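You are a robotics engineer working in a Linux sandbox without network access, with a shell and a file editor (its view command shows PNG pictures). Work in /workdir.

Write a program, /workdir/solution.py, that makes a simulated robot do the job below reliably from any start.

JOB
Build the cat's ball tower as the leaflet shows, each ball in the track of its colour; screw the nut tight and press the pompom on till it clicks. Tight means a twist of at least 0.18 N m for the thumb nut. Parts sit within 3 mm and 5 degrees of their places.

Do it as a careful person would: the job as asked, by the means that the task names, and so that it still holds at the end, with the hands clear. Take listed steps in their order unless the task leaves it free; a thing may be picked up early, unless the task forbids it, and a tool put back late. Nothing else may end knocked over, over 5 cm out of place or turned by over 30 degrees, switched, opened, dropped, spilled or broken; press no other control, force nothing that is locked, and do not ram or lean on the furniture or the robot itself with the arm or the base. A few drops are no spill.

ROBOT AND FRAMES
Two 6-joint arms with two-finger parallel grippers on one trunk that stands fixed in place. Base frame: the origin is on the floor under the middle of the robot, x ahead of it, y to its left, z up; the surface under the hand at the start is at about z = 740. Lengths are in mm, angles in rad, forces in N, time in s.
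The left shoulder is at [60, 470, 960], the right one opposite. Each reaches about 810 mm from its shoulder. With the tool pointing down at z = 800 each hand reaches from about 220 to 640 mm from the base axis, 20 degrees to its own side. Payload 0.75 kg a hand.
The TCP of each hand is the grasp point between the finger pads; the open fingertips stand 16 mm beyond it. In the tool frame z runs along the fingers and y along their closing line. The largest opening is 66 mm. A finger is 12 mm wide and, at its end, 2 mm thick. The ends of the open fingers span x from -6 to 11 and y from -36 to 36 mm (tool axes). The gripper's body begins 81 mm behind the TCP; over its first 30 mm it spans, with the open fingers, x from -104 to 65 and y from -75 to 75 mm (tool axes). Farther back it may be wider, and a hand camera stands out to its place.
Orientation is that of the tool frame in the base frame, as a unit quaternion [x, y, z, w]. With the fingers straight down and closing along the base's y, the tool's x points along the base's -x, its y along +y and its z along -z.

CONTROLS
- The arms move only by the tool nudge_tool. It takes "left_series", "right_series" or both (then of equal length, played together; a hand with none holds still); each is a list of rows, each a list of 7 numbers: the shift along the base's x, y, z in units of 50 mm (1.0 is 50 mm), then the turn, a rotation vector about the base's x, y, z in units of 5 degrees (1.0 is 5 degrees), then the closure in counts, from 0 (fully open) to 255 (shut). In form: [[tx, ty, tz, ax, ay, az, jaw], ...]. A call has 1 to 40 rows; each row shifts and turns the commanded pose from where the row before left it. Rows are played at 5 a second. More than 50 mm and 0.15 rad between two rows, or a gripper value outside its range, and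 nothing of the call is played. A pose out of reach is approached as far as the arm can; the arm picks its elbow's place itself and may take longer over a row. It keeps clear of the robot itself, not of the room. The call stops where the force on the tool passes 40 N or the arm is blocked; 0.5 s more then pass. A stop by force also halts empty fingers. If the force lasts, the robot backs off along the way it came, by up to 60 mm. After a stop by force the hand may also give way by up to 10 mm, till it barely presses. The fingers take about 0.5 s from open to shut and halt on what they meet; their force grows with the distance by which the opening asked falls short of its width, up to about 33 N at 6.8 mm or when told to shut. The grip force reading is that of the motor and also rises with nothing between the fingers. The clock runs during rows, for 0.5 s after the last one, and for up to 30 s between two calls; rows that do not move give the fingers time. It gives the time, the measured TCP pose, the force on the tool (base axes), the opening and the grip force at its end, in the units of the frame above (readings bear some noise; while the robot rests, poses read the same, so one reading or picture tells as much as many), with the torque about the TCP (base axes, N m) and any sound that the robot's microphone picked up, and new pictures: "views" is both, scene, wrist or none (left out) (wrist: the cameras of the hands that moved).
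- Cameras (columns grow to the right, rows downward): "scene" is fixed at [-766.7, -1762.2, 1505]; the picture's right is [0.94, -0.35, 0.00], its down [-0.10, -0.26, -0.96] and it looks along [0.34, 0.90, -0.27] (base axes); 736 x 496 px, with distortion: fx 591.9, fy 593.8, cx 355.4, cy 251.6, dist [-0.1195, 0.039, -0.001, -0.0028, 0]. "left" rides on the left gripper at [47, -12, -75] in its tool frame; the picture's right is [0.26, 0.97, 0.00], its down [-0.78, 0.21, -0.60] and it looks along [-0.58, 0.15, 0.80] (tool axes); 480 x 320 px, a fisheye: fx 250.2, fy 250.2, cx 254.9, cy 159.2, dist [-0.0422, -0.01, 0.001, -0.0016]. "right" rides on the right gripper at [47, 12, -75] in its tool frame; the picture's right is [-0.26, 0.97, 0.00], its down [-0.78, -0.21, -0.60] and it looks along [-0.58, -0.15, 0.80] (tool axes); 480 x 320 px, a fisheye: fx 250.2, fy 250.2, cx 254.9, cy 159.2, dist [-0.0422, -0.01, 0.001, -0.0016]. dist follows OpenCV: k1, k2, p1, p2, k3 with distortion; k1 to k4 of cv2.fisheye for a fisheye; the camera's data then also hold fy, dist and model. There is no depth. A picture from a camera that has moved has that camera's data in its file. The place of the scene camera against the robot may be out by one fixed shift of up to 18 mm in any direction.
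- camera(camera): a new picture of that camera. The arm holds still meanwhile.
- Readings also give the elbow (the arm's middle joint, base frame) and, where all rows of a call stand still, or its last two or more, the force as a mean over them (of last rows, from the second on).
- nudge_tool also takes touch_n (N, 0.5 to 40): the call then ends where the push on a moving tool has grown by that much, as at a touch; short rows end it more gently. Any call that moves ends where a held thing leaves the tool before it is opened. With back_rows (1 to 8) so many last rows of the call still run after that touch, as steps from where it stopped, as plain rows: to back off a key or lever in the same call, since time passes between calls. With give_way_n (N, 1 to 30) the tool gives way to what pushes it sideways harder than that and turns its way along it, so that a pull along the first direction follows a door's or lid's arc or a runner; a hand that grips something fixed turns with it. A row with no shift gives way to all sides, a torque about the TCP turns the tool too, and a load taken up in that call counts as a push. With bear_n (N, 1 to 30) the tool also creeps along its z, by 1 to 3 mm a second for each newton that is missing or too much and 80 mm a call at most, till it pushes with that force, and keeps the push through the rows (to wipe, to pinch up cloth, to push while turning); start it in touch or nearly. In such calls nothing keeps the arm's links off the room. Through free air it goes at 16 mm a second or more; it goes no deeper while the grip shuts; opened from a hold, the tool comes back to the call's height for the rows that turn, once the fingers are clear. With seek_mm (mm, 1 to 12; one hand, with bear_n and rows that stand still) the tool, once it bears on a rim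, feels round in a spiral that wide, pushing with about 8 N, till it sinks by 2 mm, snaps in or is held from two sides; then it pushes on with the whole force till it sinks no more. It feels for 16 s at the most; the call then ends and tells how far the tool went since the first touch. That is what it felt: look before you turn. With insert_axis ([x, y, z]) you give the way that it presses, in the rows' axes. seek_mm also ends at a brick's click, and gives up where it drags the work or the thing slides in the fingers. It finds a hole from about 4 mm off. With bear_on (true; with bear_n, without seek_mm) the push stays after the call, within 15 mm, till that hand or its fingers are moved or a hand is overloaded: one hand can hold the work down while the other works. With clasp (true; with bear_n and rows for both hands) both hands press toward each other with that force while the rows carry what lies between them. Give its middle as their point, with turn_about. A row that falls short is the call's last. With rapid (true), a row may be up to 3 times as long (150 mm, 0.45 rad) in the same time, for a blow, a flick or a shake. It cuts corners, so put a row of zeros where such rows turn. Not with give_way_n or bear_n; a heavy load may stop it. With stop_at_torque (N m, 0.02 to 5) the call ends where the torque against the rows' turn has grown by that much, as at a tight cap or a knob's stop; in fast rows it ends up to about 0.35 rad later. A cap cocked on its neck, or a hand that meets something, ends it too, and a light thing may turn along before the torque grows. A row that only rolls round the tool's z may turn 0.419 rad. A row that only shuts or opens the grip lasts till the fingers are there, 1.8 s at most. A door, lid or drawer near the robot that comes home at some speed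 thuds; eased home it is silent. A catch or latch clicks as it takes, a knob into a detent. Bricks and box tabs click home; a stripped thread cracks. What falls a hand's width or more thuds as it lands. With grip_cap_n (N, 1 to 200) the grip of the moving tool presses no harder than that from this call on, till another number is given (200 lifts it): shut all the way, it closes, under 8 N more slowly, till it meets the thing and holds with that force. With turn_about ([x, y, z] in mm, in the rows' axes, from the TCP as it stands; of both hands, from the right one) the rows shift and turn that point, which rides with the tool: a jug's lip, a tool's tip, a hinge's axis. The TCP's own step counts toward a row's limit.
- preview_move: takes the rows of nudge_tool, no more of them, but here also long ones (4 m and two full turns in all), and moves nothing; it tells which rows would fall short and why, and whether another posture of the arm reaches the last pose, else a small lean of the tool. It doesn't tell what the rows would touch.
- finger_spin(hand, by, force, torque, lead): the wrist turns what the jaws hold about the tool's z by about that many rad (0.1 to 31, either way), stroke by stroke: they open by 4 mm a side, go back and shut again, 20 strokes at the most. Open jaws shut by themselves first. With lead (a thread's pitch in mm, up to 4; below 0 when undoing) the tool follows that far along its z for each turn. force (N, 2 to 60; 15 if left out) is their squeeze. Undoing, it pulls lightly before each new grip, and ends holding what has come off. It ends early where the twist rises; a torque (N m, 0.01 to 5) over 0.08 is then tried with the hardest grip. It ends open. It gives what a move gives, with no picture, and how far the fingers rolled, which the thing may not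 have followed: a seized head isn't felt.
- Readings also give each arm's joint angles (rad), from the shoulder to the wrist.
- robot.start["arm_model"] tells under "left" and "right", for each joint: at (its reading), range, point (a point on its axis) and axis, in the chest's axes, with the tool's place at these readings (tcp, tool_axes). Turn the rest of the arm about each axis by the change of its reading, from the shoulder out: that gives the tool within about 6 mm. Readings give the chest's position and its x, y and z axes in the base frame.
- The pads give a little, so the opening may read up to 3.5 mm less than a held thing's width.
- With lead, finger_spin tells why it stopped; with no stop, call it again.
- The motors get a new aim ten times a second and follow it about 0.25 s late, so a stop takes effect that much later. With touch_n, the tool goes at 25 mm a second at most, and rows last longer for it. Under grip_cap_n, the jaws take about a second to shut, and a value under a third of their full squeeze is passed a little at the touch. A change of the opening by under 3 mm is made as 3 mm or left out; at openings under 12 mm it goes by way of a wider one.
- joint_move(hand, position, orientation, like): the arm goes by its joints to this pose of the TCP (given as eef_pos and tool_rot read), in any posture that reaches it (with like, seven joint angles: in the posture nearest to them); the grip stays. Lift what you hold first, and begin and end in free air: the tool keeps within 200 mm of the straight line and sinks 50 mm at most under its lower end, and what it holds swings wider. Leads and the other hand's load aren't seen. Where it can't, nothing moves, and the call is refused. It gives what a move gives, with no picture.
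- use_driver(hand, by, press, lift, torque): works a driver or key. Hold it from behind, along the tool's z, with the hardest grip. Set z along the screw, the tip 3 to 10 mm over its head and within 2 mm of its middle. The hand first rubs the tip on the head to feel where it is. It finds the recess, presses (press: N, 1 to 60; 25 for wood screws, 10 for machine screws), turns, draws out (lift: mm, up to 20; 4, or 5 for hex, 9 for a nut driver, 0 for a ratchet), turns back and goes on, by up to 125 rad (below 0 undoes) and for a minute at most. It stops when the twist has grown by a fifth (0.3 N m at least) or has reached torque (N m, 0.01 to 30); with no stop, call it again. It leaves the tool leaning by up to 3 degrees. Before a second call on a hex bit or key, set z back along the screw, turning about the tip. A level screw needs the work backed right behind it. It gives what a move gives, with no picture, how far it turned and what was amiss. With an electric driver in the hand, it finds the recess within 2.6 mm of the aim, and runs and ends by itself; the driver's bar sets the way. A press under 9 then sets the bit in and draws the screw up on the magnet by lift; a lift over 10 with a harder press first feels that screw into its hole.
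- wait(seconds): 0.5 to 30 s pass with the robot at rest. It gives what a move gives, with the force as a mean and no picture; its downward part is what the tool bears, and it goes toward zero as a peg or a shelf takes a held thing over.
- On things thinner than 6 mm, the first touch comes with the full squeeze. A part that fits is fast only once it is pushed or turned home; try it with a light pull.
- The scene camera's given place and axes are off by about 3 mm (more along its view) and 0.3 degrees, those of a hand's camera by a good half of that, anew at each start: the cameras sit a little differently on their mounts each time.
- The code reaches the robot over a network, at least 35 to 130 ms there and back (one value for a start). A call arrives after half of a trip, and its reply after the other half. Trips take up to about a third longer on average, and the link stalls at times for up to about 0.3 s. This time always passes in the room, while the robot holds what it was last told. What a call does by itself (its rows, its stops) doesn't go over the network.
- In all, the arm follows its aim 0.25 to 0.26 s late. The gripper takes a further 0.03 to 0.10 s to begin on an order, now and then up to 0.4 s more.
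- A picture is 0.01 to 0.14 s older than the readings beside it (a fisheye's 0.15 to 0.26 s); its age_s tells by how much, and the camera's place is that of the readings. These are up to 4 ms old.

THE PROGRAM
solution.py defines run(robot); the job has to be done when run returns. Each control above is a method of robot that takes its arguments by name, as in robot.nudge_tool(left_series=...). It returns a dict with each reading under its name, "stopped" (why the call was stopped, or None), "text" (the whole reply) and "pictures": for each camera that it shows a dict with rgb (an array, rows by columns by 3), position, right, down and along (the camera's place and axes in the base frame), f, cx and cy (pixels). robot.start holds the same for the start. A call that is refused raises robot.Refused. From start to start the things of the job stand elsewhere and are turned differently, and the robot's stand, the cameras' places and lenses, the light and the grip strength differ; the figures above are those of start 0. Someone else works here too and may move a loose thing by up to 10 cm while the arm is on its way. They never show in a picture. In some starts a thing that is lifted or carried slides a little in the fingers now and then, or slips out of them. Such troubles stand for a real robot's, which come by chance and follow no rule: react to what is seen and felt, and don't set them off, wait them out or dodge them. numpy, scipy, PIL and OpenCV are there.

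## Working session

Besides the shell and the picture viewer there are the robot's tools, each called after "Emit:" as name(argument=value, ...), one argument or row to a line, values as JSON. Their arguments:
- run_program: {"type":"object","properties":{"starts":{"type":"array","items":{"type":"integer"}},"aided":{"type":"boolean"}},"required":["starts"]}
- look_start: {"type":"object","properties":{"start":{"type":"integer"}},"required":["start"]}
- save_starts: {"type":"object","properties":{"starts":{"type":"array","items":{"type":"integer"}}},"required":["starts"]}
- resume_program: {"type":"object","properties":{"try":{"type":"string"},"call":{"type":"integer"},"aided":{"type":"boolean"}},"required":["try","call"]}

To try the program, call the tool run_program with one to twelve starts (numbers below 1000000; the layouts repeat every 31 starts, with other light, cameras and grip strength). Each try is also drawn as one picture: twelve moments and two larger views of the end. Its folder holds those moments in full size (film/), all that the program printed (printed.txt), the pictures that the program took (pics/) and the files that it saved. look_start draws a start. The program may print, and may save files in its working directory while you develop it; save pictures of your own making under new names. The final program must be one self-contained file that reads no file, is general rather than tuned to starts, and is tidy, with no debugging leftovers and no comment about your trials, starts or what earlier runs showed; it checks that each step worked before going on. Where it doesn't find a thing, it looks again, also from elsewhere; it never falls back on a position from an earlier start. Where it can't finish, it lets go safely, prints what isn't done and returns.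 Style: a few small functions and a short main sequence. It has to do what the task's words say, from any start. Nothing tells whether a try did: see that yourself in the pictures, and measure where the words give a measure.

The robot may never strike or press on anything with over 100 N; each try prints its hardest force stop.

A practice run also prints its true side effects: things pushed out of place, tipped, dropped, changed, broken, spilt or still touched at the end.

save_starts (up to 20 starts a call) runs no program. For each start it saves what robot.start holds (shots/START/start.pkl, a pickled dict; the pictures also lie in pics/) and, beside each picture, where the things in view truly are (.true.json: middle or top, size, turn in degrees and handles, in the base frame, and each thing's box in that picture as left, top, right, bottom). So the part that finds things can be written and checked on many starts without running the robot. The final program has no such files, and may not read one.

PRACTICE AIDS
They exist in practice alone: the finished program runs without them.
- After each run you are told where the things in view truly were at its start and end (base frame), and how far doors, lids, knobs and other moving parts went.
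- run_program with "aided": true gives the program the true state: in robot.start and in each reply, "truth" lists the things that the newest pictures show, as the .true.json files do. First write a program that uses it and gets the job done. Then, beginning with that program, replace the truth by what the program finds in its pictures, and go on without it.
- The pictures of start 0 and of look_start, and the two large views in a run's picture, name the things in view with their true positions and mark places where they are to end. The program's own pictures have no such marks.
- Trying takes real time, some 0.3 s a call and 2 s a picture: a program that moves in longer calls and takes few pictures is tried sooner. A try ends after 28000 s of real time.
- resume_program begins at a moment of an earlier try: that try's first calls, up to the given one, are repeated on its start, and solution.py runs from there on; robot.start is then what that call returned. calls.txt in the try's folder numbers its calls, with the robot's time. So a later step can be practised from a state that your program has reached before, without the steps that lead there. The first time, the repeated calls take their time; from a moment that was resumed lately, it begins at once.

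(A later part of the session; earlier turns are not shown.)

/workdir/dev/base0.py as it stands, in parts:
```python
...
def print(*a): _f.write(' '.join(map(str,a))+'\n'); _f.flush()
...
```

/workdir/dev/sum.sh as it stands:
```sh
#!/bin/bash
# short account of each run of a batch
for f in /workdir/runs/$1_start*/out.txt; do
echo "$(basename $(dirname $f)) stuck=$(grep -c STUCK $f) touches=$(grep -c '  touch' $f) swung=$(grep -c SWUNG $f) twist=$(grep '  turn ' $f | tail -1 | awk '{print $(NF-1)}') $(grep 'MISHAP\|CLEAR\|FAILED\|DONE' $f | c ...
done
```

Emit:
run_program(
  starts=[10,16,1,3,4,6,7,8,12,14,15,17],
  aided=true,
)

```text
start 10: the program ran to its end; ended at 1627 s after 768 calls; force stops 0; side effects: none; picture: runs/029_start10/film.png
truly, at the start (base frame, mm): tower base middle [538.0, -83.0, 850.0], turned -90.0 degrees; blue ball middle [316.0, -399.0, 756.0], turned 115.0 degrees; tower spacer middle [371.0, 309.0, 751.0], turned 80.0 degrees; green track middle [550.0, 212.0, 750.0], turned -90.0 degrees; green ball middle [439.0, -513.0, 756.0], turned 36.0 degrees; tower spacer middle [415.0, 223.0, 751.0], turned 22.0 degrees; yellow track middle [575.0, -358.0, 750.0], turned -90.0 degrees; yellow ball middle [347.0, -138.0, 756.0], turned -73.0 degrees; tower spacer middle [544.0, 70.0, 751.0], turned -93.0 degrees; orange track middle [422.0, -258.0, 750.0], turned -90.0 degrees; orange ball middle [356.0, -514.0, 756.0], turned 167.0 degrees; tower spacer middle [614.0, 75.0, 751.0], turned -85.0 degrees; tower roof middle [396.0, 108.0, 749.0], turned -99.0 degrees; thumb nut middle [612.0, -497.0, 747.0], turned 94.0 degrees; pompom teaser middle [523.0, -514.0, 752.0], turned 171.0 degrees; ball stand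 middle [408.0, -418.0, 744.0], turned -90.0 degrees
truly, at the end (base frame, mm): tower base middle [480.0, -53.0, 850.0], turned -90.0 degrees; blue ball middle [402.0, -84.0, 766.0], turned 173.0 degrees; green track middle [480.0, -53.0, 799.0], turned -108.0 degrees; green ball middle [413.0, -81.0, 808.0], turned 113.0 degrees; yellow track middle [480.0, -53.0, 841.0], turned -64.0 degrees; yellow ball middle [456.0, -110.0, 850.0], turned -91.0 degrees; orange track middle [480.0, -53.0, 883.0], turned -80.0 degrees; orange ball middle [436.0, -75.0, 892.0], turned -122.0 degrees; tower roof middle [480.0, -53.0, 924.0], turned -110.0 degrees; thumb nut middle [480.0, -53.0, 940.0], turned 140.0 degrees; pompom teaser middle [480.0, -53.0, 990.0], turned -122.0 degrees; dental chew box middle [400.0, -578.0, 756.0], turned -6.0 degrees; ball stand middle [408.0, -418.0, 744.0], turned -90.0 degrees; kitten food can middle [395.0, -668.0, 759.0], turned -90.0 degrees; puppy biscuit box middle [495.0, -613.0, 759.0], turned -86.0 degrees; address label middle [625.0, -603.0, 815.0], turned -90.0 degrees
DONE 768

start 16: the program ran to its end; ended at 2009 s after 897 calls; force stops 0; side effects: none; picture: runs/029_start16/film.png
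truly, at the start (base frame, mm): tower base middle [488.0, -33.0, 850.0], turned -90.0 degrees; blue ball middle [314.0, -455.0, 756.0], turned 13.0 degrees; tower spacer middle [323.0, 352.0, 751.0], turned 5.0 degrees; green track middle [484.0, 278.0, 750.0], turned -85.0 degrees; green ball middle [339.0, -365.0, 760.0], turned 11.0 degrees; tower spacer middle [307.0, 252.0, 751.0], turned -16.0 degrees; yellow track middle [537.0, -342.0, 750.0], turned -88.0 degrees; yellow ball middle [389.0, -337.0, 762.0], turned -90.0 degrees; tower spacer middle [322.0, -76.0, 751.0], turned -47.0 degrees; orange track middle [372.0, -208.0, 750.0], turned -90.0 degrees; orange ball middle [389.0, -399.0, 762.0], turned -111.0 degrees; tower spacer middle [309.0, -13.0, 751.0], turned 90.0 degrees; tower roof middle [360.0, 127.0, 749.0], turned -90.0 degrees; thumb nut middle [276.0, -328.0, 747.0], turned 90.0 degrees; pompom teaser middle [748.0, -346.0, 752.0], turned 77.0 degrees; ball stand middle [358.0, -368.0, 744.0], turned -90.0 degrees
truly, at the end (base frame, mm): tower base middle [487.0, -28.0, 850.0], turned -93.0 degrees; blue ball middle [409.0, -60.0, 766.0], turned 88.0 degrees; green track middle [487.0, -28.0, 799.0], turned -113.0 degrees; green ball middle [418.0, -51.0, 808.0], turned 51.0 degrees; yellow track middle [487.0, -28.0, 841.0], turned -67.0 degrees; yellow ball middle [429.0, -51.0, 850.0], turned -36.0 degrees; orange track middle [486.0, -28.0, 883.0], turned -89.0 degrees; orange ball middle [464.0, -71.0, 892.0], turned -85.0 degrees; tower roof middle [486.0, -28.0, 924.0], turned -99.0 degrees; thumb nut middle [487.0, -28.0, 940.0], turned -29.0 degrees; pompom teaser middle [487.0, -28.0, 990.0], turned -97.0 degrees; dental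 chew box middle [350.0, -528.0, 756.0], turned -6.0 degrees; kitten food can middle [345.0, -618.0, 759.0], turned -90.0 degrees; puppy biscuit box middle [445.0, -563.0, 759.0], turned -86.0 degrees; ball stand middle [358.0, -367.0, 744.0], turned -90.0 degrees; address label middle [575.0, -553.0, 815.0], turned -90.0 degrees
Mishap: the right arm was stopped.
Mishap: the tower is not where it was.
Mishap: the left arm was stopped.
DONE 897

start 1: the program ran to its end; ended at 1601 s after 732 calls; force stops 0; side effects: none; picture: runs/029_start1/film.png
truly, at the start (base frame, mm): tower base middle [488.0, -32.0, 850.0], turned -90.0 degrees; blue ball middle [487.0, -185.0, 756.0], turned 74.0 degrees; tower spacer middle [367.0, 288.0, 751.0], turned 171.0 degrees; green track middle [500.0, 262.0, 750.0], turned -90.0 degrees; green ball middle [476.0, -437.0, 756.0], turned 14.0 degrees; tower spacer middle [337.0, -23.0, 751.0], turned 167.0 degrees; yellow track middle [525.0, -307.0, 750.0], turned -90.0 degrees; yellow ball middle [427.0, -460.0, 756.0], turned 145.0 degrees; tower spacer middle [315.0, 356.0, 751.0], turned -124.0 degrees; orange track middle [372.0, -208.0, 750.0], turned -90.0 degrees; orange ball middle [393.0, -456.0, 756.0], turned -139.0 degrees; tower spacer middle [467.0, 127.0, 751.0], turned -47.0 degrees; tower roof middle [350.0, 137.0, 749.0], turned -91.0 degrees; thumb nut middle [574.0, -459.0, 747.0], turned -82.0 degrees; pompom teaser middle [668.0, -316.0, 752.0], turned 49.0 degrees; ball stand middle [338.0, -357.0, 744.0], turned -90.0 degrees
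truly, at the end (base frame, mm): tower base middle [472.0, -15.0, 850.0], turned -96.0 degrees; blue ball middle [435.0, -92.0, 766.0], turned 68.0 degrees; green track middle [473.0, -16.0, 799.0], turned -115.0 degrees; green ball middle [404.0, -42.0, 808.0], turned 156.0 degrees; tower spacer middle [473.0, -15.0, 904.0], turned 177.0 degrees; yellow track middle [473.0, -15.0, 841.0], turned -105.0 degrees; yellow ball middle [415.0, -38.0, 850.0], turned -31.0 degrees; orange track middle [473.0, -15.0, 883.0], turned -92.0 degrees; orange ball middle [425.0, -31.0, 892.0], turned -44.0 degrees; tower roof middle [473.0, -15.0, 924.0], turned -98.0 degrees; thumb nut middle [472.0, -15.0, 940.0], turned -34.0 degrees; pompom teaser middle [472.0, -15.0, 990.0], turned -144.0 degrees; dental chew box middle [350.0, -528.0, 756.0], turned -6.0 degrees; kitten food can middle [345.0, -618.0, 759.0], turned -90.0 degrees; ball stand middle [338.0, -357.0, 744.0], turned -90.0 degrees; puppy biscuit box middle [445.0, -562.0, 759.0], turned -86.0 degrees
DONE 732

start 3: the program ran to its end; ended at 2136 s after 1099 calls; force stops 0; side effects: none; picture: runs/029_start3/film.png
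truly, at the start (base frame, mm): tower base middle [488.0, -83.0, 850.0], turned -90.0 degrees; blue ball middle [671.0, -505.0, 756.0], turned -118.0 degrees; tower spacer middle [334.0, 189.0, 751.0], turned -115.0 degrees; green track middle [490.0, 226.0, 750.0], turned -85.0 degrees; green ball middle [330.0, -426.0, 760.0], turned 31.0 degrees; tower spacer middle [347.0, 302.0, 751.0], turned 82.0 degrees; yellow track middle [525.0, -358.0, 750.0], turned -90.0 degrees; yellow ball middle [592.0, -493.0, 756.0], turned -61.0 degrees; tower spacer middle [517.0, 69.0, 751.0], turned 52.0 degrees; orange track middle [363.0, -270.0, 750.0], turned -91.0 degrees; orange ball middle [300.0, -510.0, 756.0], turned -164.0 degrees; tower spacer middle [580.0, 71.0, 751.0], turned -168.0 degrees; tower roof middle [360.0, 77.0, 749.0], turned -90.0 degrees; thumb nut middle [511.0, -241.0, 747.0], turned -170.0 degrees; pompom teaser middle [502.0, -525.0, 752.0], turned 174.0 degrees; ball stand middle [358.0, -418.0, 744.0], turned -90.0 degrees
truly, at the end (base frame, mm): tower base middle [457.0, -64.0, 850.0], turned -91.0 degrees; blue ball middle [381.0, -99.0, 766.0], turned -39.0 degrees; green track middle [457.0, -65.0, 799.0], turned -101.0 degrees; green ball middle [392.0, -94.0, 808.0], turned 108.0 degrees; yellow track middle [457.0, -64.0, 841.0], turned -64.0 degrees; yellow ball middle [400.0, -86.0, 850.0], turned 3.0 degrees; orange track middle [457.0, -64.0, 883.0], turned -73.0 degrees; orange ball middle [412.0, -85.0, 892.0], turned -70.0 degrees; tower roof middle [457.0, -64.0, 924.0], turned -85.0 degrees; thumb nut middle [457.0, -64.0, 940.0], turned -172.0 degrees; pompom teaser middle [457.0, -64.0, 990.0], turned -87.0 degrees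; dental chew box middle [350.0, -578.0, 756.0], turned -6.0 degrees; ball stand middle [358.0, -418.0, 744.0], turned -90.0 degrees; puppy biscuit box middle [445.0, -613.0, 759.0], turned -86.0 degrees; kitten food can middle [345.0, -668.0, 759.0], turned -90.0 degrees; address label middle [575.0, -603.0, 815.0], turned -90.0 degrees
Mishap: the cap's socket was not found.
DONE 1099

start 4: the program ran to its end; ended at 1686 s after 745 calls; force stops 0; side effects: none; picture: runs/029_start4/film.png
truly, at the start (base frame, mm): tower base middle [488.0, -32.0, 850.0], turned -90.0 degrees; blue ball middle [398.0, -465.0, 756.0], turned 17.0 degrees; tower spacer middle [321.0, 231.0, 751.0], turned -13.0 degrees; green track middle [476.0, 277.0, 750.0], turned -96.0 degrees; green ball middle [292.0, -362.0, 760.0], turned 166.0 degrees; tower spacer middle [343.0, -98.0, 751.0], turned 165.0 degrees; yellow track middle [525.0, -307.0, 750.0], turned -90.0 degrees; yellow ball middle [306.0, -466.0, 756.0], turned 121.0 degrees; tower spacer middle [324.0, 313.0, 751.0], turned 54.0 degrees; orange track middle [372.0, -208.0, 750.0], turned -90.0 degrees; orange ball middle [366.0, -331.0, 764.0], turned 111.0 degrees; tower spacer middle [511.0, 128.0, 751.0], turned 55.0 degrees; tower roof middle [360.0, 127.0, 749.0], turned -90.0 degrees; thumb nut middle [469.0, -457.0, 747.0], turned 10.0 degrees; pompom teaser middle [580.0, -433.0, 752.0], turned 67.0 degrees; ball stand middle [339.0, -370.0, 744.0], turned -87.0 degrees
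truly, at the end (base frame, mm): tower base middle [491.0, -33.0, 850.0], turned -91.0 degrees; blue ball middle [414.0, -67.0, 766.0], turned 92.0 degrees; green track middle [491.0, -32.0, 799.0], turned -112.0 degrees; green ball middle [462.0, -100.0, 808.0], turned 165.0 degrees; yellow track middle [491.0, -33.0, 841.0], turned -72.0 degrees; yellow ball middle [435.0, -58.0, 850.0], turned -153.0 degrees; orange track middle [491.0, -33.0, 883.0], turned -86.0 degrees; orange ball middle [446.0, -54.0, 892.0], turned 155.0 degrees; tower roof middle [491.0, -33.0, 924.0], turned -87.0 degrees; thumb nut middle [491.0, -33.0, 940.0], turned 23.0 degrees; pompom teaser middle [491.0, -33.0, 990.0], turned -110.0 degrees; dental chew box middle [350.0, -528.0, 756.0], turned -6.0 degrees; ball stand middle [339.0, -370.0, 744.0], turned -87.0 degrees; kitten food can middle [345.0, -618.0, 759.0], turned -90.0 degrees; puppy biscuit box middle [445.0, -562.0, 759.0], turned -86.0 degrees; address label middle [575.0, -553.0, 815.0], turned -90.0 degrees
Mishap: the yellow track stuck on the post.
DONE 745

start 6: the program ran to its end; ended at 1597 s after 775 calls; force stops 0; side effects: none; picture: runs/029_start6/film.png
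truly, at the start (base frame, mm): tower base middle [488.0, -83.0, 850.0], turned -90.0 degrees; blue ball middle [535.0, -479.0, 756.0], turned 29.0 degrees; tower spacer middle [294.0, 249.0, 751.0], turned -132.0 degrees; green track middle [498.0, 238.0, 750.0], turned -92.0 degrees; green ball middle [281.0, -378.0, 756.0], turned 38.0 degrees; tower spacer middle [360.0, 217.0, 751.0], turned 60.0 degrees; yellow track middle [525.0, -358.0, 750.0], turned -90.0 degrees; yellow ball middle [477.0, -243.0, 756.0], turned -174.0 degrees; tower spacer middle [319.0, 311.0, 751.0], turned 24.0 degrees; orange track middle [372.0, -258.0, 750.0], turned -90.0 degrees; orange ball middle [358.0, -511.0, 756.0], turned 66.0 degrees; tower spacer middle [471.0, 69.0, 751.0], turned 56.0 degrees; tower roof middle [360.0, 77.0, 749.0], turned -90.0 degrees; thumb nut middle [698.0, -438.0, 747.0], turned 168.0 degrees; pompom teaser middle [689.0, -357.0, 752.0], turned -51.0 degrees; ball stand middle [358.0, -418.0, 744.0], turned -90.0 degrees
truly, at the end (base frame, mm): tower base middle [430.0, -85.0, 850.0], turned -87.0 degrees; blue ball middle [483.0, -152.0, 766.0], turned -122.0 degrees; green track middle [430.0, -85.0, 799.0], turned -116.0 degrees; green ball middle [475.0, -144.0, 808.0], turned -49.0 degrees; yellow track middle [430.0, -85.0, 841.0], turned -72.0 degrees; yellow ball middle [407.0, -141.0, 850.0], turned -152.0 degrees; orange track middle [431.0, -84.0, 883.0], turned -81.0 degrees; orange ball middle [386.0, -103.0, 892.0], turned 149.0 degrees; tower roof middle [431.0, -85.0, 924.0], turned -103.0 degrees; thumb nut middle [430.0, -85.0, 940.0], turned -171.0 degrees; pompom teaser middle [430.0, -85.0, 990.0], turned -121.0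 degrees; ball stand middle [358.0, -418.0, 744.0], turned -90.0 degrees; dental chew box middle [350.0, -578.0, 756.0], turned -6.0 degrees; puppy biscuit box middle [445.0, -613.0, 759.0], turned -86.0 degrees; kitten food can middle [345.0, -668.0, 759.0], turned -90.0 degrees; address label middle [575.0, -603.0, 815.0], turned -90.0 degrees
DONE 775

start 7: the program ran to its end; ended at 1113 s after 370 calls; force stops 0; side effects: none; picture: runs/029_start7/film.png
truly, at the start (base frame, mm): tower base middle [538.0, -33.0, 850.0], turned -90.0 degrees; blue ball middle [712.0, -398.0, 756.0], turned -57.0 degrees; tower spacer middle [403.0, 332.0, 751.0], turned -86.0 degrees; green track middle [550.0, 262.0, 750.0], turned -90.0 degrees; green ball middle [516.0, -440.0, 756.0], turned 85.0 degrees; tower spacer middle [395.0, 253.0, 751.0], turned -135.0 degrees; yellow track middle [575.0, -308.0, 750.0], turned -90.0 degrees; yellow ball middle [382.0, -332.0, 762.0], turned 177.0 degrees; tower spacer middle [376.0, -99.0, 751.0], turned 87.0 degrees; orange track middle [408.0, -219.0, 750.0], turned -87.0 degrees; orange ball middle [426.0, -430.0, 756.0], turned 137.0 degrees; tower spacer middle [622.0, 120.0, 751.0], turned -98.0 degrees; tower roof middle [410.0, 127.0, 749.0], turned -90.0 degrees; thumb nut middle [368.0, -459.0, 747.0], turned -2.0 degrees; pompom teaser middle [575.0, -449.0, 752.0], turned -109.0 degrees; ball stand middle [411.0, -365.0, 744.0], turned -94.0 degrees
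truly, at the end (base frame, mm): tower base middle [551.0, -58.0, 850.0], turned -88.0 degrees; blue ball middle [469.0, -85.0, 766.0], turned -19.0 degrees; tower spacer middle [403.0, 332.0, 751.0], turned -86.0 degrees; green track middle [551.0, -57.0, 799.0], turned -97.0 degrees; green ball middle [516.0, -440.0, 756.0], turned 85.0 degrees; tower spacer middle [395.0, 253.0, 751.0], turned -135.0 degrees; yellow track middle [575.0, -308.0, 750.0], turned -90.0 degrees; yellow ball middle [382.0, -332.0, 762.0], turned 177.0 degrees; orange track middle [408.0, -219.0, 750.0], turned -87.0 degrees; orange ball middle [426.0, -430.0, 756.0], turned 137.0 degrees; tower spacer middle [622.0, 120.0, 751.0], turned -98.0 degrees; tower roof middle [410.0, 127.0, 749.0], turned -90.0 degrees; thumb nut middle [368.0, -459.0, 747.0], turned -2.0 degrees; pompom teaser middle [575.0, -449.0, 752.0], turned -109.0 degrees; dental chew box middle [400.0, -528.0, 756.0], turned -6.0 degrees; kitten food can middle [395.0, -618.0, 759.0], turned -90.0 degrees
Mishap: no spacer was found within reach.
Mishap: no spacer was found within reach.
Mishap: no spacer was found within reach.
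Mishap: no spacer was found within reach.
Mishap: no spacer was found within reach.
FAILED stack spacer

start 8: the program ran to its end; ended at 1408 s after 668 calls; force stops 0; side effects: none; picture: runs/029_start8/film.png
truly, at the start (base frame, mm): tower base middle [488.0, -82.0, 850.0], turned -90.0 degrees; blue ball middle [352.0, -493.0, 756.0], turned -163.0 degrees; tower spacer middle [358.0, 237.0, 751.0], turned -173.0 degrees; green track middle [500.0, 212.0, 750.0], turned -90.0 degrees; green ball middle [519.0, -232.0, 756.0], turned -120.0 degrees; tower spacer middle [299.0, 232.0, 751.0], turned -69.0 degrees; yellow track middle [525.0, -357.0, 750.0], turned -90.0 degrees; yellow ball middle [548.0, -486.0, 756.0], turned 124.0 degrees; tower spacer middle [323.0, -49.0, 751.0], turned -72.0 degrees; orange track middle [372.0, -258.0, 750.0], turned -90.0 degrees; orange ball middle [365.0, -433.0, 760.0], turned -66.0 degrees; tower spacer middle [362.0, 318.0, 751.0], turned 82.0 degrees; tower roof middle [335.0, 86.0, 749.0], turned -90.0 degrees; thumb nut middle [765.0, -369.0, 747.0], turned 42.0 degrees; pompom teaser middle [455.0, -463.0, 752.0], turned 127.0 degrees; ball stand middle [357.0, -404.0, 744.0], turned -90.0 degrees
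truly, at the end (base frame, mm): tower base middle [464.0, -62.0, 850.0], turned -92.0 degrees; blue ball middle [386.0, -95.0, 766.0], turned -65.0 degrees; green track middle [464.0, -62.0, 799.0], turned -132.0 degrees; green ball middle [436.0, -129.0, 808.0], turned -106.0 degrees; yellow track middle [464.0, -62.0, 841.0], turned -66.0 degrees; yellow ball middle [406.0, -84.0, 850.0], turned 171.0 degrees; orange track middle [464.0, -62.0, 883.0], turned -69.0 degrees; orange ball middle [444.0, -106.0, 892.0], turned -42.0 degrees; tower roof middle [464.0, -62.0, 924.0], turned -84.0 degrees; thumb nut middle [464.0, -62.0, 940.0], turned 61.0 degrees; pompom teaser middle [464.0, -62.0, 990.0], turned -100.0 degrees; dental chew box middle [350.0, -578.0, 756.0], turned -6.0 degrees; ball stand middle [357.0, -404.0, 744.0], turned -90.0 degrees; puppy biscuit box middle [445.0, -612.0, 759.0], turned -86.0 degrees; kitten food can middle [345.0, -668.0, 759.0], turned -90.0 degrees; address label middle [575.0, -603.0, 815.0], turned -90.0 degrees
DONE 668

start 12: the program ran to its end; ended at 1726 s after 858 calls; force stops 0; side effects: none; picture: runs/029_start12/film.png
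truly, at the start (base frame, mm): tower base middle [538.0, -83.0, 850.0], turned -90.0 degrees; blue ball middle [414.0, -540.0, 756.0], turned -148.0 degrees; tower spacer middle [367.0, 295.0, 751.0], turned 124.0 degrees; green track middle [535.0, 244.0, 750.0], turned -91.0 degrees; green ball middle [352.0, -511.0, 756.0], turned 46.0 degrees; tower spacer middle [370.0, 177.0, 751.0], turned -148.0 degrees; yellow track middle [575.0, -358.0, 750.0], turned -90.0 degrees; yellow ball middle [561.0, -222.0, 756.0], turned 88.0 degrees; tower spacer middle [390.0, -135.0, 751.0], turned 109.0 degrees; orange track middle [415.0, -278.0, 750.0], turned -89.0 degrees; orange ball middle [586.0, -497.0, 756.0], turned -164.0 degrees; tower spacer middle [563.0, 106.0, 751.0], turned 166.0 degrees; tower roof middle [410.0, 77.0, 749.0], turned -90.0 degrees; thumb nut middle [707.0, -422.0, 747.0], turned 25.0 degrees; pompom teaser middle [512.0, -516.0, 752.0], turned 137.0 degrees; ball stand middle [408.0, -418.0, 744.0], turned -90.0 degrees
truly, at the end (base frame, mm): tower base middle [489.0, -26.0, 850.0], turned -93.0 degrees; blue ball middle [409.0, -59.0, 766.0], turned -28.0 degrees; green track middle [489.0, -26.0, 799.0], turned -113.0 degrees; green ball middle [421.0, -54.0, 808.0], turned 138.0 degrees; yellow track middle [489.0, -26.0, 841.0], turned -63.0 degrees; yellow ball middle [462.0, -82.0, 850.0], turned 95.0 degrees; orange track middle [489.0, -26.0, 883.0], turned -76.0 degrees; orange ball middle [445.0, -46.0, 892.0], turned -115.0 degrees; tower roof middle [489.0, -26.0, 924.0], turned -103.0 degrees; thumb nut middle [489.0, -26.0, 940.0], turned 33.0 degrees; pompom teaser middle [489.0, -26.0, 990.0], turned -109.0 degrees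; dental chew box middle [400.0, -578.0, 756.0], turned -6.0 degrees; ball stand middle [408.0, -418.0, 744.0], turned -90.0 degrees; kitten food can middle [395.0, -668.0, 759.0], turned -90.0 degrees; puppy biscuit box middle [495.0, -613.0, 759.0], turned -86.0 degrees; address label middle [625.0, -603.0, 815.0], turned -90.0 degrees
DONE 858

start 14: the program ran to its end; ended at 2101 s after 849 calls; force stops 0; side effects: none; picture: runs/029_start14/film.png
truly, at the start (base frame, mm): tower base middle [488.0, -33.0, 850.0], turned -90.0 degrees; blue ball middle [546.0, -456.0, 756.0], turned -117.0 degrees; tower spacer middle [291.0, 311.0, 751.0], turned -153.0 degrees; green track middle [560.0, 296.0, 750.0], turned -82.0 degrees; green ball middle [480.0, -470.0, 756.0], turned -32.0 degrees; tower spacer middle [380.0, 291.0, 751.0], turned 62.0 degrees; yellow track middle [525.0, -308.0, 750.0], turned -90.0 degrees; yellow ball middle [710.0, -307.0, 756.0], turned -127.0 degrees; tower spacer middle [313.0, -75.0, 751.0], turned 178.0 degrees; orange track middle [354.0, -220.0, 750.0], turned -89.0 degrees; orange ball middle [351.0, -346.0, 760.0], turned 161.0 degrees; tower spacer middle [331.0, 375.0, 751.0], turned -50.0 degrees; tower roof middle [345.0, 146.0, 749.0], turned -94.0 degrees; thumb nut middle [304.0, -455.0, 747.0], turned -89.0 degrees; pompom teaser middle [577.0, -180.0, 752.0], turned 127.0 degrees; ball stand middle [358.0, -368.0, 744.0], turned -90.0 degrees
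truly, at the end (base frame, mm): tower base middle [488.0, -34.0, 850.0], turned -91.0 degrees; blue ball middle [433.0, -100.0, 766.0], turned 87.0 degrees; green track middle [488.0, -35.0, 799.0], turned -108.0 degrees; green ball middle [442.0, -91.0, 808.0], turned 1.0 degrees; yellow track middle [488.0, -34.0, 841.0], turned -71.0 degrees; yellow ball middle [462.0, -90.0, 850.0], turned -99.0 degrees; orange track middle [488.0, -34.0, 883.0], turned -75.0 degrees; orange ball middle [468.0, -79.0, 892.0], turned 168.0 degrees; tower roof middle [488.0, -34.0, 924.0], turned -94.0 degrees; thumb nut middle [488.0, -34.0, 940.0], turned -127.0 degrees; pompom teaser middle [488.0, -34.0, 990.0], turned -20.0 degrees; dental chew box middle [350.0, -528.0, 756.0], turned -6.0 degrees; kitten food can middle [345.0, -618.0, 759.0], turned -90.0 degrees; ball stand middle [358.0, -368.0, 744.0], turned -90.0 degrees; puppy biscuit box middle [445.0, -563.0, 759.0], turned -86.0 degrees; address label middle [575.0, -553.0, 815.0], turned -90.0 degrees
Mishap: the yellow ball is not seen in its place.
Mishap: the cap is not in the fingers.
Mishap: the cap was not found.
DONE 849

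start 15: the program ran to its end; ended at 1725 s after 743 calls; force stops 0; side effects: none; picture: runs/029_start15/film.png
truly, at the start (base frame, mm): tower base middle [488.0, -32.0, 850.0], turned -90.0 degrees; blue ball middle [305.0, -461.0, 756.0], turned -77.0 degrees; tower spacer middle [308.0, 310.0, 751.0], turned 39.0 degrees; green track middle [499.0, 270.0, 750.0], turned -90.0 degrees; green ball middle [518.0, -182.0, 756.0], turned 58.0 degrees; tower spacer middle [357.0, 246.0, 751.0], turned 92.0 degrees; yellow track middle [525.0, -307.0, 750.0], turned -90.0 degrees; yellow ball middle [386.0, -371.0, 760.0], turned -157.0 degrees; tower spacer middle [447.0, 126.0, 751.0], turned -99.0 degrees; orange track middle [369.0, -213.0, 750.0], turned -91.0 degrees; orange ball middle [408.0, -453.0, 756.0], turned 24.0 degrees; tower spacer middle [501.0, 137.0, 751.0], turned -84.0 degrees; tower roof middle [346.0, 147.0, 749.0], turned -89.0 degrees; thumb nut middle [468.0, -454.0, 747.0], turned -154.0 degrees; pompom teaser middle [692.0, -364.0, 752.0], turned -44.0 degrees; ball stand middle [358.0, -368.0, 744.0], turned -90.0 degrees
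truly, at the end (base frame, mm): tower base middle [488.0, -34.0, 850.0], turned -92.0 degrees; blue ball middle [409.0, -66.0, 766.0], turned 0.0 degrees; green track middle [488.0, -33.0, 799.0], turned -118.0 degrees; green ball middle [458.0, -100.0, 808.0], turned 62.0 degrees; yellow track middle [488.0, -34.0, 841.0], turned -131.0 degrees; yellow ball middle [462.0, -90.0, 850.0], turned -139.0 degrees; orange track middle [488.0, -34.0, 883.0], turned -90.0 degrees; orange ball middle [441.0, -52.0, 892.0], turned 101.0 degrees; tower roof middle [488.0, -34.0, 924.0], turned -95.0 degrees; thumb nut middle [488.0, -34.0, 940.0], turned -117.0 degrees; pompom teaser middle [488.0, -34.0, 990.0], turned -122.0 degrees; dental chew box middle [350.0, -528.0, 756.0], turned -6.0 degrees; ball stand middle [358.0, -368.0, 744.0], turned -90.0 degrees; puppy biscuit box middle [445.0, -562.0, 759.0], turned -86.0 degrees; kitten food can middle [345.0, -618.0, 759.0], turned -90.0 degrees; address label middle [575.0, -553.0, 815.0], turned -90.0 degrees
Mishap: the yellow ball is not seen in its place.
DONE 743

start 17: the program ran to its end; ended at 1547 s after 743 calls; force stops 0; side effects: none; picture: runs/029_start17/film.png
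truly, at the start (base frame, mm): tower base middle [488.0, -33.0, 850.0], turned -90.0 degrees; blue ball middle [402.0, -465.0, 756.0], turned 110.0 degrees; tower spacer middle [364.0, 318.0, 751.0], turned -151.0 degrees; green track middle [504.0, 260.0, 750.0], turned -89.0 degrees; green ball middle [348.0, -461.0, 756.0], turned 88.0 degrees; tower spacer middle [333.0, -69.0, 751.0], turned 52.0 degrees; yellow track middle [525.0, -308.0, 750.0], turned -90.0 degrees; yellow ball middle [433.0, -394.0, 756.0], turned 96.0 degrees; tower spacer middle [317.0, 42.0, 751.0], turned 122.0 degrees; orange track middle [356.0, -229.0, 750.0], turned -91.0 degrees; orange ball middle [269.0, -383.0, 756.0], turned 128.0 degrees; tower spacer middle [540.0, 125.0, 751.0], turned -92.0 degrees; tower roof middle [352.0, 148.0, 749.0], turned -83.0 degrees; thumb nut middle [459.0, -435.0, 747.0], turned 4.0 degrees; pompom teaser middle [506.0, -187.0, 752.0], turned -75.0 degrees; ball stand middle [359.0, -370.0, 744.0], turned -91.0 degrees
truly, at the end (base frame, mm): tower base middle [487.0, -34.0, 850.0], turned -95.0 degrees; blue ball middle [408.0, -62.0, 766.0], turned -92.0 degrees; green track middle [487.0, -34.0, 799.0], turned -119.0 degrees; green ball middle [418.0, -59.0, 808.0], turned 173.0 degrees; yellow track middle [487.0, -34.0, 841.0], turned -111.0 degrees; yellow ball middle [429.0, -54.0, 850.0], turned 149.0 degrees; orange track middle [487.0, -34.0, 883.0], turned -104.0 degrees; orange ball middle [464.0, -78.0, 892.0], turned 41.0 degrees; tower roof middle [487.0, -34.0, 924.0], turned -84.0 degrees; thumb nut middle [487.0, -34.0, 940.0], turned 22.0 degrees; pompom teaser middle [487.0, -34.0, 990.0], turned -121.0 degrees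; dental chew box middle [350.0, -528.0, 756.0], turned -6.0 degrees; ball stand middle [359.0, -370.0, 744.0], turned -91.0 degrees; puppy biscuit box middle [445.0, -563.0, 759.0], turned -86.0 degrees; kitten food can middle [345.0, -618.0, 759.0], turned -90.0 degrees; address label middle [575.0, -553.0, 815.0], turned -90.0 degrees
DONE 743
```

```bash
cd /workdir; dev/sum.sh 029; grep -h "SWUNG" runs/029_start*/out.txt | cut -c1-120; grep -v "cand\|sink" runs/029_start7/out.txt | cut -c1-200 | sed -n 1,40p
```

```text
029_start1 stuck=0 touches=2 swung=0 twist=0.31 DONE;
029_start10 stuck=1 touches=6 swung=0 twist=0.3 DONE;
029_start12 stuck=4 touches=6 swung=0 twist=0.42 DONE;
029_start14 stuck=0 touches=2 swung=0 twist=0.39  yellow ball is not seen in its place; cap is not in the fingers; cap was not found;DONE;
029_start15 stuck=1 touches=2 swung=0 twist=0.32  yellow ball is not seen in its place;DONE;
029_start16 stuck=3 touches=2 swung=0 twist=0.34  right arm was stopped; tower is not where it was; left arm was stopped;DONE;
029_start17 stuck=1 touches=4 swung=0 twist=0.34 DONE;
029_start3 stuck=0 touches=38 swung=0 twist=0.36  cap's socket was not found;DONE;
029_start4 stuck=1 touches=2 swung=0 twist=0.39  yellow track stuck on the post;DONE;
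029_start6 stuck=1 touches=6 swung=1 twist=0.43 DONE;
029_start7 stuck=0 touches=0 swung=0 twist= MISHAP no spacer was found within reach;MISHAP no spacer was found within reach;MISHAP no spacer was found within reach;MISHAP no spacer was found within reach;MISHAP no spacer was found within reach;FAILED stack spacer;
029_start8 stuck=0 touches=2 swung=0 twist=0.43 DONE;
  held spacer swing 8.7 (0.83) [-0.27 -0.08 -0.26] 0.82 32.6 SWUNG
cal 36 0.17834040261219278 [ 0.53  0.14  0.08 -0.06 -1.38  8.22 -0.91  0.44  0.28  0.76 -1.19 -2.46] [ 0.08  0.31 -0.46 -1.07  2.04 -0.33  0.91 -0.44 -1.25  0.25  0.69 -0.6 ]
parts [('green track', array([551., 259., 740.])), ('yellow track', array([ 572., -311.,  740.])), ('orange track', array([ 406., -222.,  740.])), ('roof', array([410., 125., 740.])), ('blue ball', ar
== state survey call 44
place tower [-24.  24.   0.] 19.650669993241536 -14.274017664243956 []
  tower base [0.2  0.33] 0.98
  closed 11.5
  haul [ 23.89 -23.5    0.09] [-1.24  1.32  4.  ] [ 2.3 -1.4 -2.7] 11.2
  haul [ 23.51 -23.46   0.2 ] [-2.41  2.57  4.  ] [ 2.5 -1.5 -4.6] 11.2
  haul [ 20.69 -20.29   0.18] [-2.84  2.89  4.  ] [ 2.2 -0.9 -7.4] 11.5
  haul [ 13.28 -12.13   0.04] [-1.9   1.71  4.  ] [ 0.8 -2.7 -3.9] 11.5
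  haul [  9.73 -11.38   0.34] [-2.16  2.7   4.  ] [-0.3 -4.4 -3.1] 11.5
  haul [ 6.56 -7.56  0.09] [-2.38  2.92  4.  ] [-0.4 -7.1 -3.5] 11.5
  haul [ 2.09 -3.53  0.02] [-2.22  3.07  4.  ] [-0.4 -6.4 -2.7] 11.5
  haul [-3.06  1.44  0.18] [-1.59  3.13  4.  ] [-0.3 -5.1 -6.9] 11.5
  tower base [ 39.17 -50.7 ] 0.96
spacer [(0.3, 'right'), (1.58, 'right')]
  tower base [-0.25  0.24] 1.0
  sight spacer [-0.75 -0.69  0.  ] 1.0
  sight spacer [-0.2  -0.46  0.  ] 1.0
  sight spacer [-0.26  0.19  0.  ] 1.0
  at grip [ 0.32 -0.03 -0.73] [-1.  -0.6  0.3]
  closed 32.2
  held spacer swing 1.0 (1.03) [0.24 0.42 0.23] 1.0 32.2 
  carry 23 [42, 42, 42, 42, 42, 226, 230, 230] True
  held spacer swing 1.7 (1.01) [0.09 0.05 0.09] 0.98 32.2 
  tower base [-0.08  0.48] 1.0
  seat [1.08 0.26 0.41] [-5.3 -5.9  4.1]
  truth [('tower base', [549.0, -56.0, 850.0], 0), ('tower spacer', [550.0, -56.0, 778.0], 0)]
blue ball right 0.880224778423019 30 30
  sight blue ball [0.09 0.38 0.  ] 1.0
  sight blue ball [-0.54 -0.17  0.  ] 1.0
  sight blue ball [0.11 0.01 0.  ] 1.0
  at grip [1.34 0.51 1.57] [-0.3 -0.2  0.5]
  closed 30.4
  held blue ball swing 0.0 (0.00) [-0.06  0.06 -0.03] 1.0 30.4 
  carry 31 [42, 42, 42, 42, 42, 42, 42, 42, 42, 42, 42, 42, 42, 42, 42] True
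  ball [-0.74 -1.2   0.51] [-1.5 -2.2  0.3] 30.4
green track [(1.42, 'left')]
  tower base [ 0.42 -0.38] 1.0
  sight green track [-0.63 -0.41  0.  ] 1.0
```

```bash
cd /workdir && cat > dev/moves.py <<'E'
# jumps of things while no hand is near them
import sys,pickle,numpy as np,glob
for f in sorted(sum((glob.glob('/workdir/runs/%s/rec.pkl'%a) for a in sys.argv[1:]),[])):
    R=pickle.load(open(f,'rb')); last={}; out=[]
    for i,(n,kw,r) in enumerate(R):
        for t in r.get('truth') or []:
            if 'centre' not in t or 'spacer' in t['name']: continue
            c=np.array(t['centre']); k=t['name']
            if k in last and np.linalg.norm((c-last[k][1])[:2])>18 and abs(c[2]-last[k][1][2])<7 and (c[2]<770 or 'base' in k) and not('ball' in k and c[2]>764):
                held=any(kw2.get(s+'_series',[[0]*7])[-1][6]>254 and np.linalg.norm(np.array(r2[s+'_eef_pos'])[:2]-c[:2])<45 for n2,kw2,r2 in R[last[k][0]:i+1] for s in('left','right'))
                if not held: out.append((k[:12],last[k][0],i,int(r['time_s']),(c-last[k][1])[:2].astype(int).tolist()))
            last[k]=(i,c)
    print(f.split('/')[3],out[:5])
E
python dev/moves.py '029_*' '028_*' '027_*' | grep -v "\[\]"; python - <<'E'
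import pickle,numpy as np
R=pickle.load(open('/workdir/runs/029_start7/rec.pkl','rb'))
for i in range(56,68):
    n,kw,r=R[i]; print(i,r['time_s'],r['right_eef_pos'],r['right_opening'],r['right_contact_force'],[(t['centre'],t['tilt']) for t in r.get('truth') or [] if 'base' in t['name']],r.get('heard'))
E
```

```text
027_start0 [('pompom tease', 658, 659, 1413, [-20, 3])]
027_start9 [('pompom tease', 699, 700, 1530, [49, -24])]
028_start10 [('tower base', 142, 143, 381, [-47, -15]), ('orange track', 142, 143, 381, [-5, -23]), ('yellow ball', 144, 145, 383, [184, -496]), ('yellow ball', 145, 146, 384, [162, -435]), ('yellow ball', 146, 147, 386, [141, -377])]
028_start16 [('pompom tease', 1118, 1119, 2591, [-57, 47]), ('pompom tease', 1191, 1192, 2815, [-42, -46]), ('pompom tease', 1192, 1193, 2817, [22, -31])]
029_start14 [('pompom tease', 674, 675, 1607, [2, 31])]
029_start7 [('tower base', 59, 60, 203, [39, -51])]
56 195.4 [501.9, -6.5, 806.3] 11.5 [-0.3, -5.1, -6.9] [([511.0, -8.0, 851.0], 0)] None
57 196.5 [500.3, -5.5, 805.9] 11.5 [1.0, 2.5, 0.0] [([510.0, -6.0, 850.0], 0)] None
58 197.9 [502.3, -6.7, 806.2] 39.5 [1.3, 0.8, 1.1] [([510.0, -6.0, 850.0], 0)] None
59 201.4 [504.8, -4.0, 984.0] 39.5 [1.1, 1.2, -0.9] [([510.0, -6.0, 850.0], 0)] None
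60 203.6 [501.4, -5.0, 999.6] 65.5 [3.1, 3.2, 0.6] [([549.0, -57.0, 850.0], 0)] None
61 204.3 [501.3, -5.0, 999.8] 65.5 [3.6, 4.5, -0.2] [([549.0, -57.0, 850.0], 0)] None
62 207.2 [542.8, -58.9, 994.1] 65.5 [1.6, 2.6, -1.2] [([549.0, -57.0, 850.0], 0)] None
63 207.9 [542.7, -58.9, 994.3] 65.5 [2.4, 2.5, -0.2] [([549.0, -57.0, 850.0], 0)] None
64 214.1 [362.6, -96.4, 831.4] 65.5 [-0.7, 0.0, 0.4] [([549.0, -57.0, 850.0], 0)] None
65 214.8 [362.6, -96.5, 831.3] 65.5 [0.6, 0.5, 1.4] [([549.0, -57.0, 850.0], 0)] None
66 216.6 [361.4, -99.9, 803.0] 50.4 [-0.5, 1.0, 0.9] [([549.0, -57.0, 850.0], 0)] None
67 218.0 [361.3, -103.0, 783.0] 50.4 [-0.6, -0.5, 2.2] [([549.0, -57.0, 850.0], 0)] None
```

```bash
cd /workdir && echo "--- 3"; grep -A14 "^  teaser" runs/029_start3/out.txt | grep -v "sink\|sight\|cand" | cut -c1-260 | head -16; grep "touch\|truth 4\|socket" runs/029_start3/out.txt | cut -c1-260 | awk 'NR<=12 || NR>36'; echo "--- 4"; grep -B9 -A8 "MISHAP" runs/029_start4/out.txt | grep -v cand | cut -c1-170; echo "--- 16"; grep -B5 -A2 "MISHAP" runs/029_start16/out.txt | grep -v cand | cut -c1-170
```

```text
--- 3
  teaser [ 527.23 -523.83  740.  ] [ 470.68 -518.48  740.  ] 56.80870332147704 174.59828023864804 [('pompom teaser', [502.0, -525.0, 752.0], 174.0, 91)]
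  options []
turn teaser 1.6157530081612281 cap 13 0.4417402185110422 30 95 [ 524.03 -367.93  740.  ] 59.80693808113485
  at grip [ 0.79  0.49 -1.08] [-3.9 -0.4  1.3]
  closed 20.3
  carry 23 [162, 162, 162, 162, 162, 162, 162] True
  put [-1.6  -0.79 -1.04] [-2.9 -1.3  4.6]
--
  teaser [ 523.48 -367.27  740.  ] [ 494.53 -416.23  740.  ] 56.878652102558966 -120.59749518653507 [('pompom teaser', [513.0, -396.0, 751.0], 154.0, 91)]
  options [(np.float64(0.11), 44), (np.float64(0.27), 36), (np.float64(0.43), 28)]
  at grip [ 0.03  0.17 -0.44] [-1.2  0.4  1.5]
  closed 22.7
  truth 46.76839492548679 [ 0.63  0.36  1.51  0.73  0.78 -1.2 ] [452.87 -62.6  977.13] [452.03 -61.93 740.  ] [('tower base', [457.0, -64.0, 850.0], -91.0, 0), ('pompom teaser', [457.0, -66.0, 1017.0], -88.0, 1)]
  touch [ 0.2 -0.3 -1.3] [-0.8 -2.4 10.9] 22.7
  touch [ 0.8  0.1 -2.4] [1.2 1.5 6.7] 22.7
  touch [-0.6  0.5 -1.6] [-1.9 -1.1  7.2] 22.7
  truth 46.76839492548679 [ 0.63  0.36  1.51  0.73  0.78 -1.2 ] [452.87 -62.6  977.13] [452.03 -61.93 740.  ] [('tower base', [457.0, -64.0, 850.0], -91.0, 0), ('pompom teaser', [457.0, -66.0, 1017.0], -88.0, 1)]
  touch [ 0.2 -0.3 -1.3] [-0.8 -2.4 10.9] 22.7
  touch [ 0.8  0.1 -2.4] [1.2 1.5 6.7] 22.7
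  touch [-0.6  0.5 -1.6] [-1.9 -1.1  7.2] 22.7
  touch [ 0.7 -1.4 -1.4] [-0.6 -2.   5.8] 22.7
  touch [ 0.6 -0.5 -1.5] [-1.4 -1.9  8. ] 22.7
  touch [-1.  -1.  -3.1] [0.  0.2 3.8] 22.7
  touch [ 0.  -0.7 -2.6] [ 0.8 -0.3  3.3] 22.7
  touch [ 0.3 -1.1 -1.6] [-1.1 -2.2  8.7] 22.7
  touch [-0.2  0.8 -1.5] [-2.7 -2.8  8.7] 22.7
  touch [ 0.9 -0.6 -1.4] [-0.7 -1.6  8.7] 22.7
  touch [-1.8  0.8 -3. ] [-3.2 -5.  10.8] 22.7
  touch [-1.2 -0.7 -1. ] [-1.3 -0.5  5.2] 22.7
  touch [-0.2 -0.2 -1.1] [-1.3 -1.8  7.9] 22.7
  touch [ 1.9 -0.4 -1.1] [-1.2 -2.6  9.3] 22.7
  touch [ 1.3 -1.3 -1. ] [-1.6 -1.8  5.4] 22.7
  touch [-1.1 -0.8 -5.9] [-0.6  0.6  1.1] 22.7
  socket [1.66 1.73 0.  ]
--- 4
  STUCK 0.8 0 [  1.5   -1.34 920.37] [-3.  -7.2  8.1]
      sink [1.44 0.3  2.79] 931 [ 2.5 -0.5  2.6]
      sink [ 2.22 -0.99  1.11] 920 [6.3 3.  1.9]
      sink [ 0.96 -2.48 -2.73] 911 [3.2 0.9 0.3]
      sink [ 0.24 -2.9  -1.93] 879 [ 1.5 -3.3  0.5]
      sink [ 0.48 -2.13 -2.16] 847 [-2.8 -8.9  2.8]
      sink [ 0.78 -2.22 -0.57] 837 [-2.7 -9.1  2.6]
      sink [2.23 0.16 5.93] 837 [ -4.2 -11.5   7.4]
  seat [2.23 0.16 5.93] [ -4.2 -11.5   7.4]
MISHAP the yellow track stuck on the post
  carry 32 [233, 233, 233, 233, 233, 233, 233, 233, 233, 233, 233] True
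      sink [-4.88 11.12  0.32] 746 [-1.1  0.2  0.6]
      sink [1.82 7.64 6.41] 745 [-3.2  0.9  6.9]
  put [1.82 7.64 5.41] [-3.2  0.9  6.9]
  tower green track [1.25 1.95] 0.75
  tower green track [0.31 1.01] 0.75
--- 16
  held orange track swing 0.9 (0.88) [0.26 0.2  0.24] 0.61 28.4 
  carry 10 [223, 231, 231, 231, 231] True
  held orange track swing -1.0 (1.00) [-1.16  0.58 -1.14] 0.62 28.4 
  tower yellow track [-0.32  0.9 ] 0.7
   #303 nudge_tool 687.2 stopped in row 3 (right hand): the held thing left the tool; the commanded pose is now the measured one ['stopped in row 3 (right hand): the held
MISHAP the right arm was stopped
  tower yellow track [-2.82  6.71] 0.54
  tower yellow track [ 8.57 -0.43] 0.43
MISHAP the tower is not where it was
  tower yellow track [-0.68 -1.98] 0.48
  tower yellow track [10.23  2.32] 0.49
--
  at grip [-0.21  0.65 -1.45] [ 0.9  0.5 -0.5]
  closed 28.7
  held roof swing 0.0 (1.03) [0.15 0.45 0.14] 1.0 28.7 
  carry 18 [235, 235, 235, 235, 235] True
   #432 nudge_tool 1049.1 stopped in row 12 (left hand): the held thing left the tool; the commanded pose is now the measured one ['heard: thud', 'stopped in row 12 (left
MISHAP the left arm was stopped
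  tower orange track [-0.66 -0.41] 0.68
  tower orange track [-0.7   0.13] 0.68
```

```bash
cd /workdir && cat > dev/tl.py <<'E'
# timeline: tl.py run lo hi name...
import sys,pickle,numpy as np
np.set_printoptions(suppress=True,linewidth=200,precision=1)
R=pickle.load(open('/workdir/runs/%s/rec.pkl'%sys.argv[1],'rb')); lo,hi=int(sys.argv[2]),int(sys.argv[3]); last=None
for i in range(lo,min(hi+1,len(R))):
    n,kw,r=R[i]; s='left' if 'left_series' in kw or kw.get('hand')=='left' else 'right'
    T=[(t['name'][:14],[int(x) for x in t['centre']],t['tilt']) for t in r.get('truth') or [] if 'centre' in t and any(k in t['name'] for k in sys.argv[4:])]
    print(i,s[0],len(kw.get(s+'_series',[])),np.array(r[s+'_eef_pos']).round().astype(int),r[s+'_opening'],np.array(r[s+'_contact_force']),r.get('heard') or '',T if T!=last else '"'); last=T
E
python dev/tl.py 029_start16 298 310 "orange track" base; python dev/tl.py 029_start16 430 436 "roof" ; grep -n "yellow track \[" runs/029_start4/out.txt | head -2;  grep -A16 "^yellow track" runs/029_start4/out.txt | grep -v sink | cut -c1-150|head -12
```

```text
298 r 3 [ 428 -114  990] 28.4 [ 2.8  2.4 -0.4]  [('tower base', [489, -32, 850], 0), ('orange track', [429, -116, 974], 1)]
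299 r 12 [ 486  -27 1004] 28.4 [-0.1 -0.3 -0.7]  [('tower base', [489, -32, 850], 0), ('orange track', [490, -30, 986], 1)]
300 r 1 [ 486  -27 1004] 28.4 [0.5 0.4 0.3]  "
301 r 3 [487 -28 990] 28.4 [ 0.1  0.3 -0.6]  [('tower base', [489, -32, 850], 0), ('orange track', [491, -31, 971], 0)]
302 r 3 [488 -28 991] 28.4 [-1.6 -2.3 -2. ]  [('tower base', [489, -32, 850], 0), ('orange track', [492, -31, 972], 0)]
303 r 3 [488 -26 994] 0.0 [ 0.  -0.7  0. ]  [('tower base', [489, -32, 850], 0), ('orange track', [489, -32, 883], 0)]
304 r 3 [488 -26 994] 15.9 [-0.3  0.5  0.4]  "
305 r 4 [ 488  -26 1017] 15.9 [ 0.2  0.  -1. ]  "
306 r 0 [ 488  -26 1018] 15.9 [ 0.4 -0.3 -0.6]  "
307 r 40 [ 324 -485 1058] 15.9 [1.9 1.2 0. ]  "
308 l 3 [ 324  467 1056] 48.1 [ 0.1  0.5 -0.7]  "
309 l 0 [ 325  468 1057] 48.1 [-1.5  0.  -1.5]  "
310 l 7 [ 330  465 1049] 48.1 [-1.6 -0.3  0.2]  "
430 l 3 [354 127 764] 28.7 [ 0.9 -0.8  0.3]  [('tower roof', [360, 127, 749], 0)]
431 l 1 [354 128 764] 28.7 [ 1.2 -0.7 -1.3]  "
432 l 20 [372 112 995] 0.0 [-2.1  1.6 -1.1] thud [('tower roof', [358, 133, 749], 0)]
433 l 3 [372 112 995] 15.9 [ 0.7 -0.5  0.2]  "
434 l 4 [ 374  114 1017] 15.9 [-0.4  0.3 -1.9]  "
435 l 0 [ 373  114 1016] 15.9 [ 0.6 -1.7  0.3]  "
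436 l 36 [ 327  466 1052] 15.9 [ 1.4 -0.7  0.4]  "
154:yellow track [(0.35, 'right'), (0.9, 'right')]
156:  sight yellow track [-0.9   0.31  0.  ] 0.99
yellow track [(0.35, 'right'), (0.9, 'right')]
  tower green track [-0.81  1.1 ] 0.75
  sight yellow track [-0.9   0.31  0.  ] 0.99
  sight yellow track [ 0.02 -0.32  0.  ] 0.98
  sight yellow track [-0.06 -0.15  0.  ] 0.81
  at grip [ 0.86  0.27 -0.4 ] [-1.8 -0.7  1.2]
  closed 28.4
  held yellow track swing 0.5 (0.99) [0.06 0.23 0.06] 0.88 28.4 
  carry 22 [235, 235, 235, 235, 235, 235, 235] True
  held yellow track swing -0.3 (0.69) [ 0.34 -0.    0.32] 0.56 28.4 
  carry 10 [231, 231, 231, 231, 231] True
  held yellow track swing -1.1 (0.95) [-1.18  0.46 -1.15] 0.68 28.4 
```

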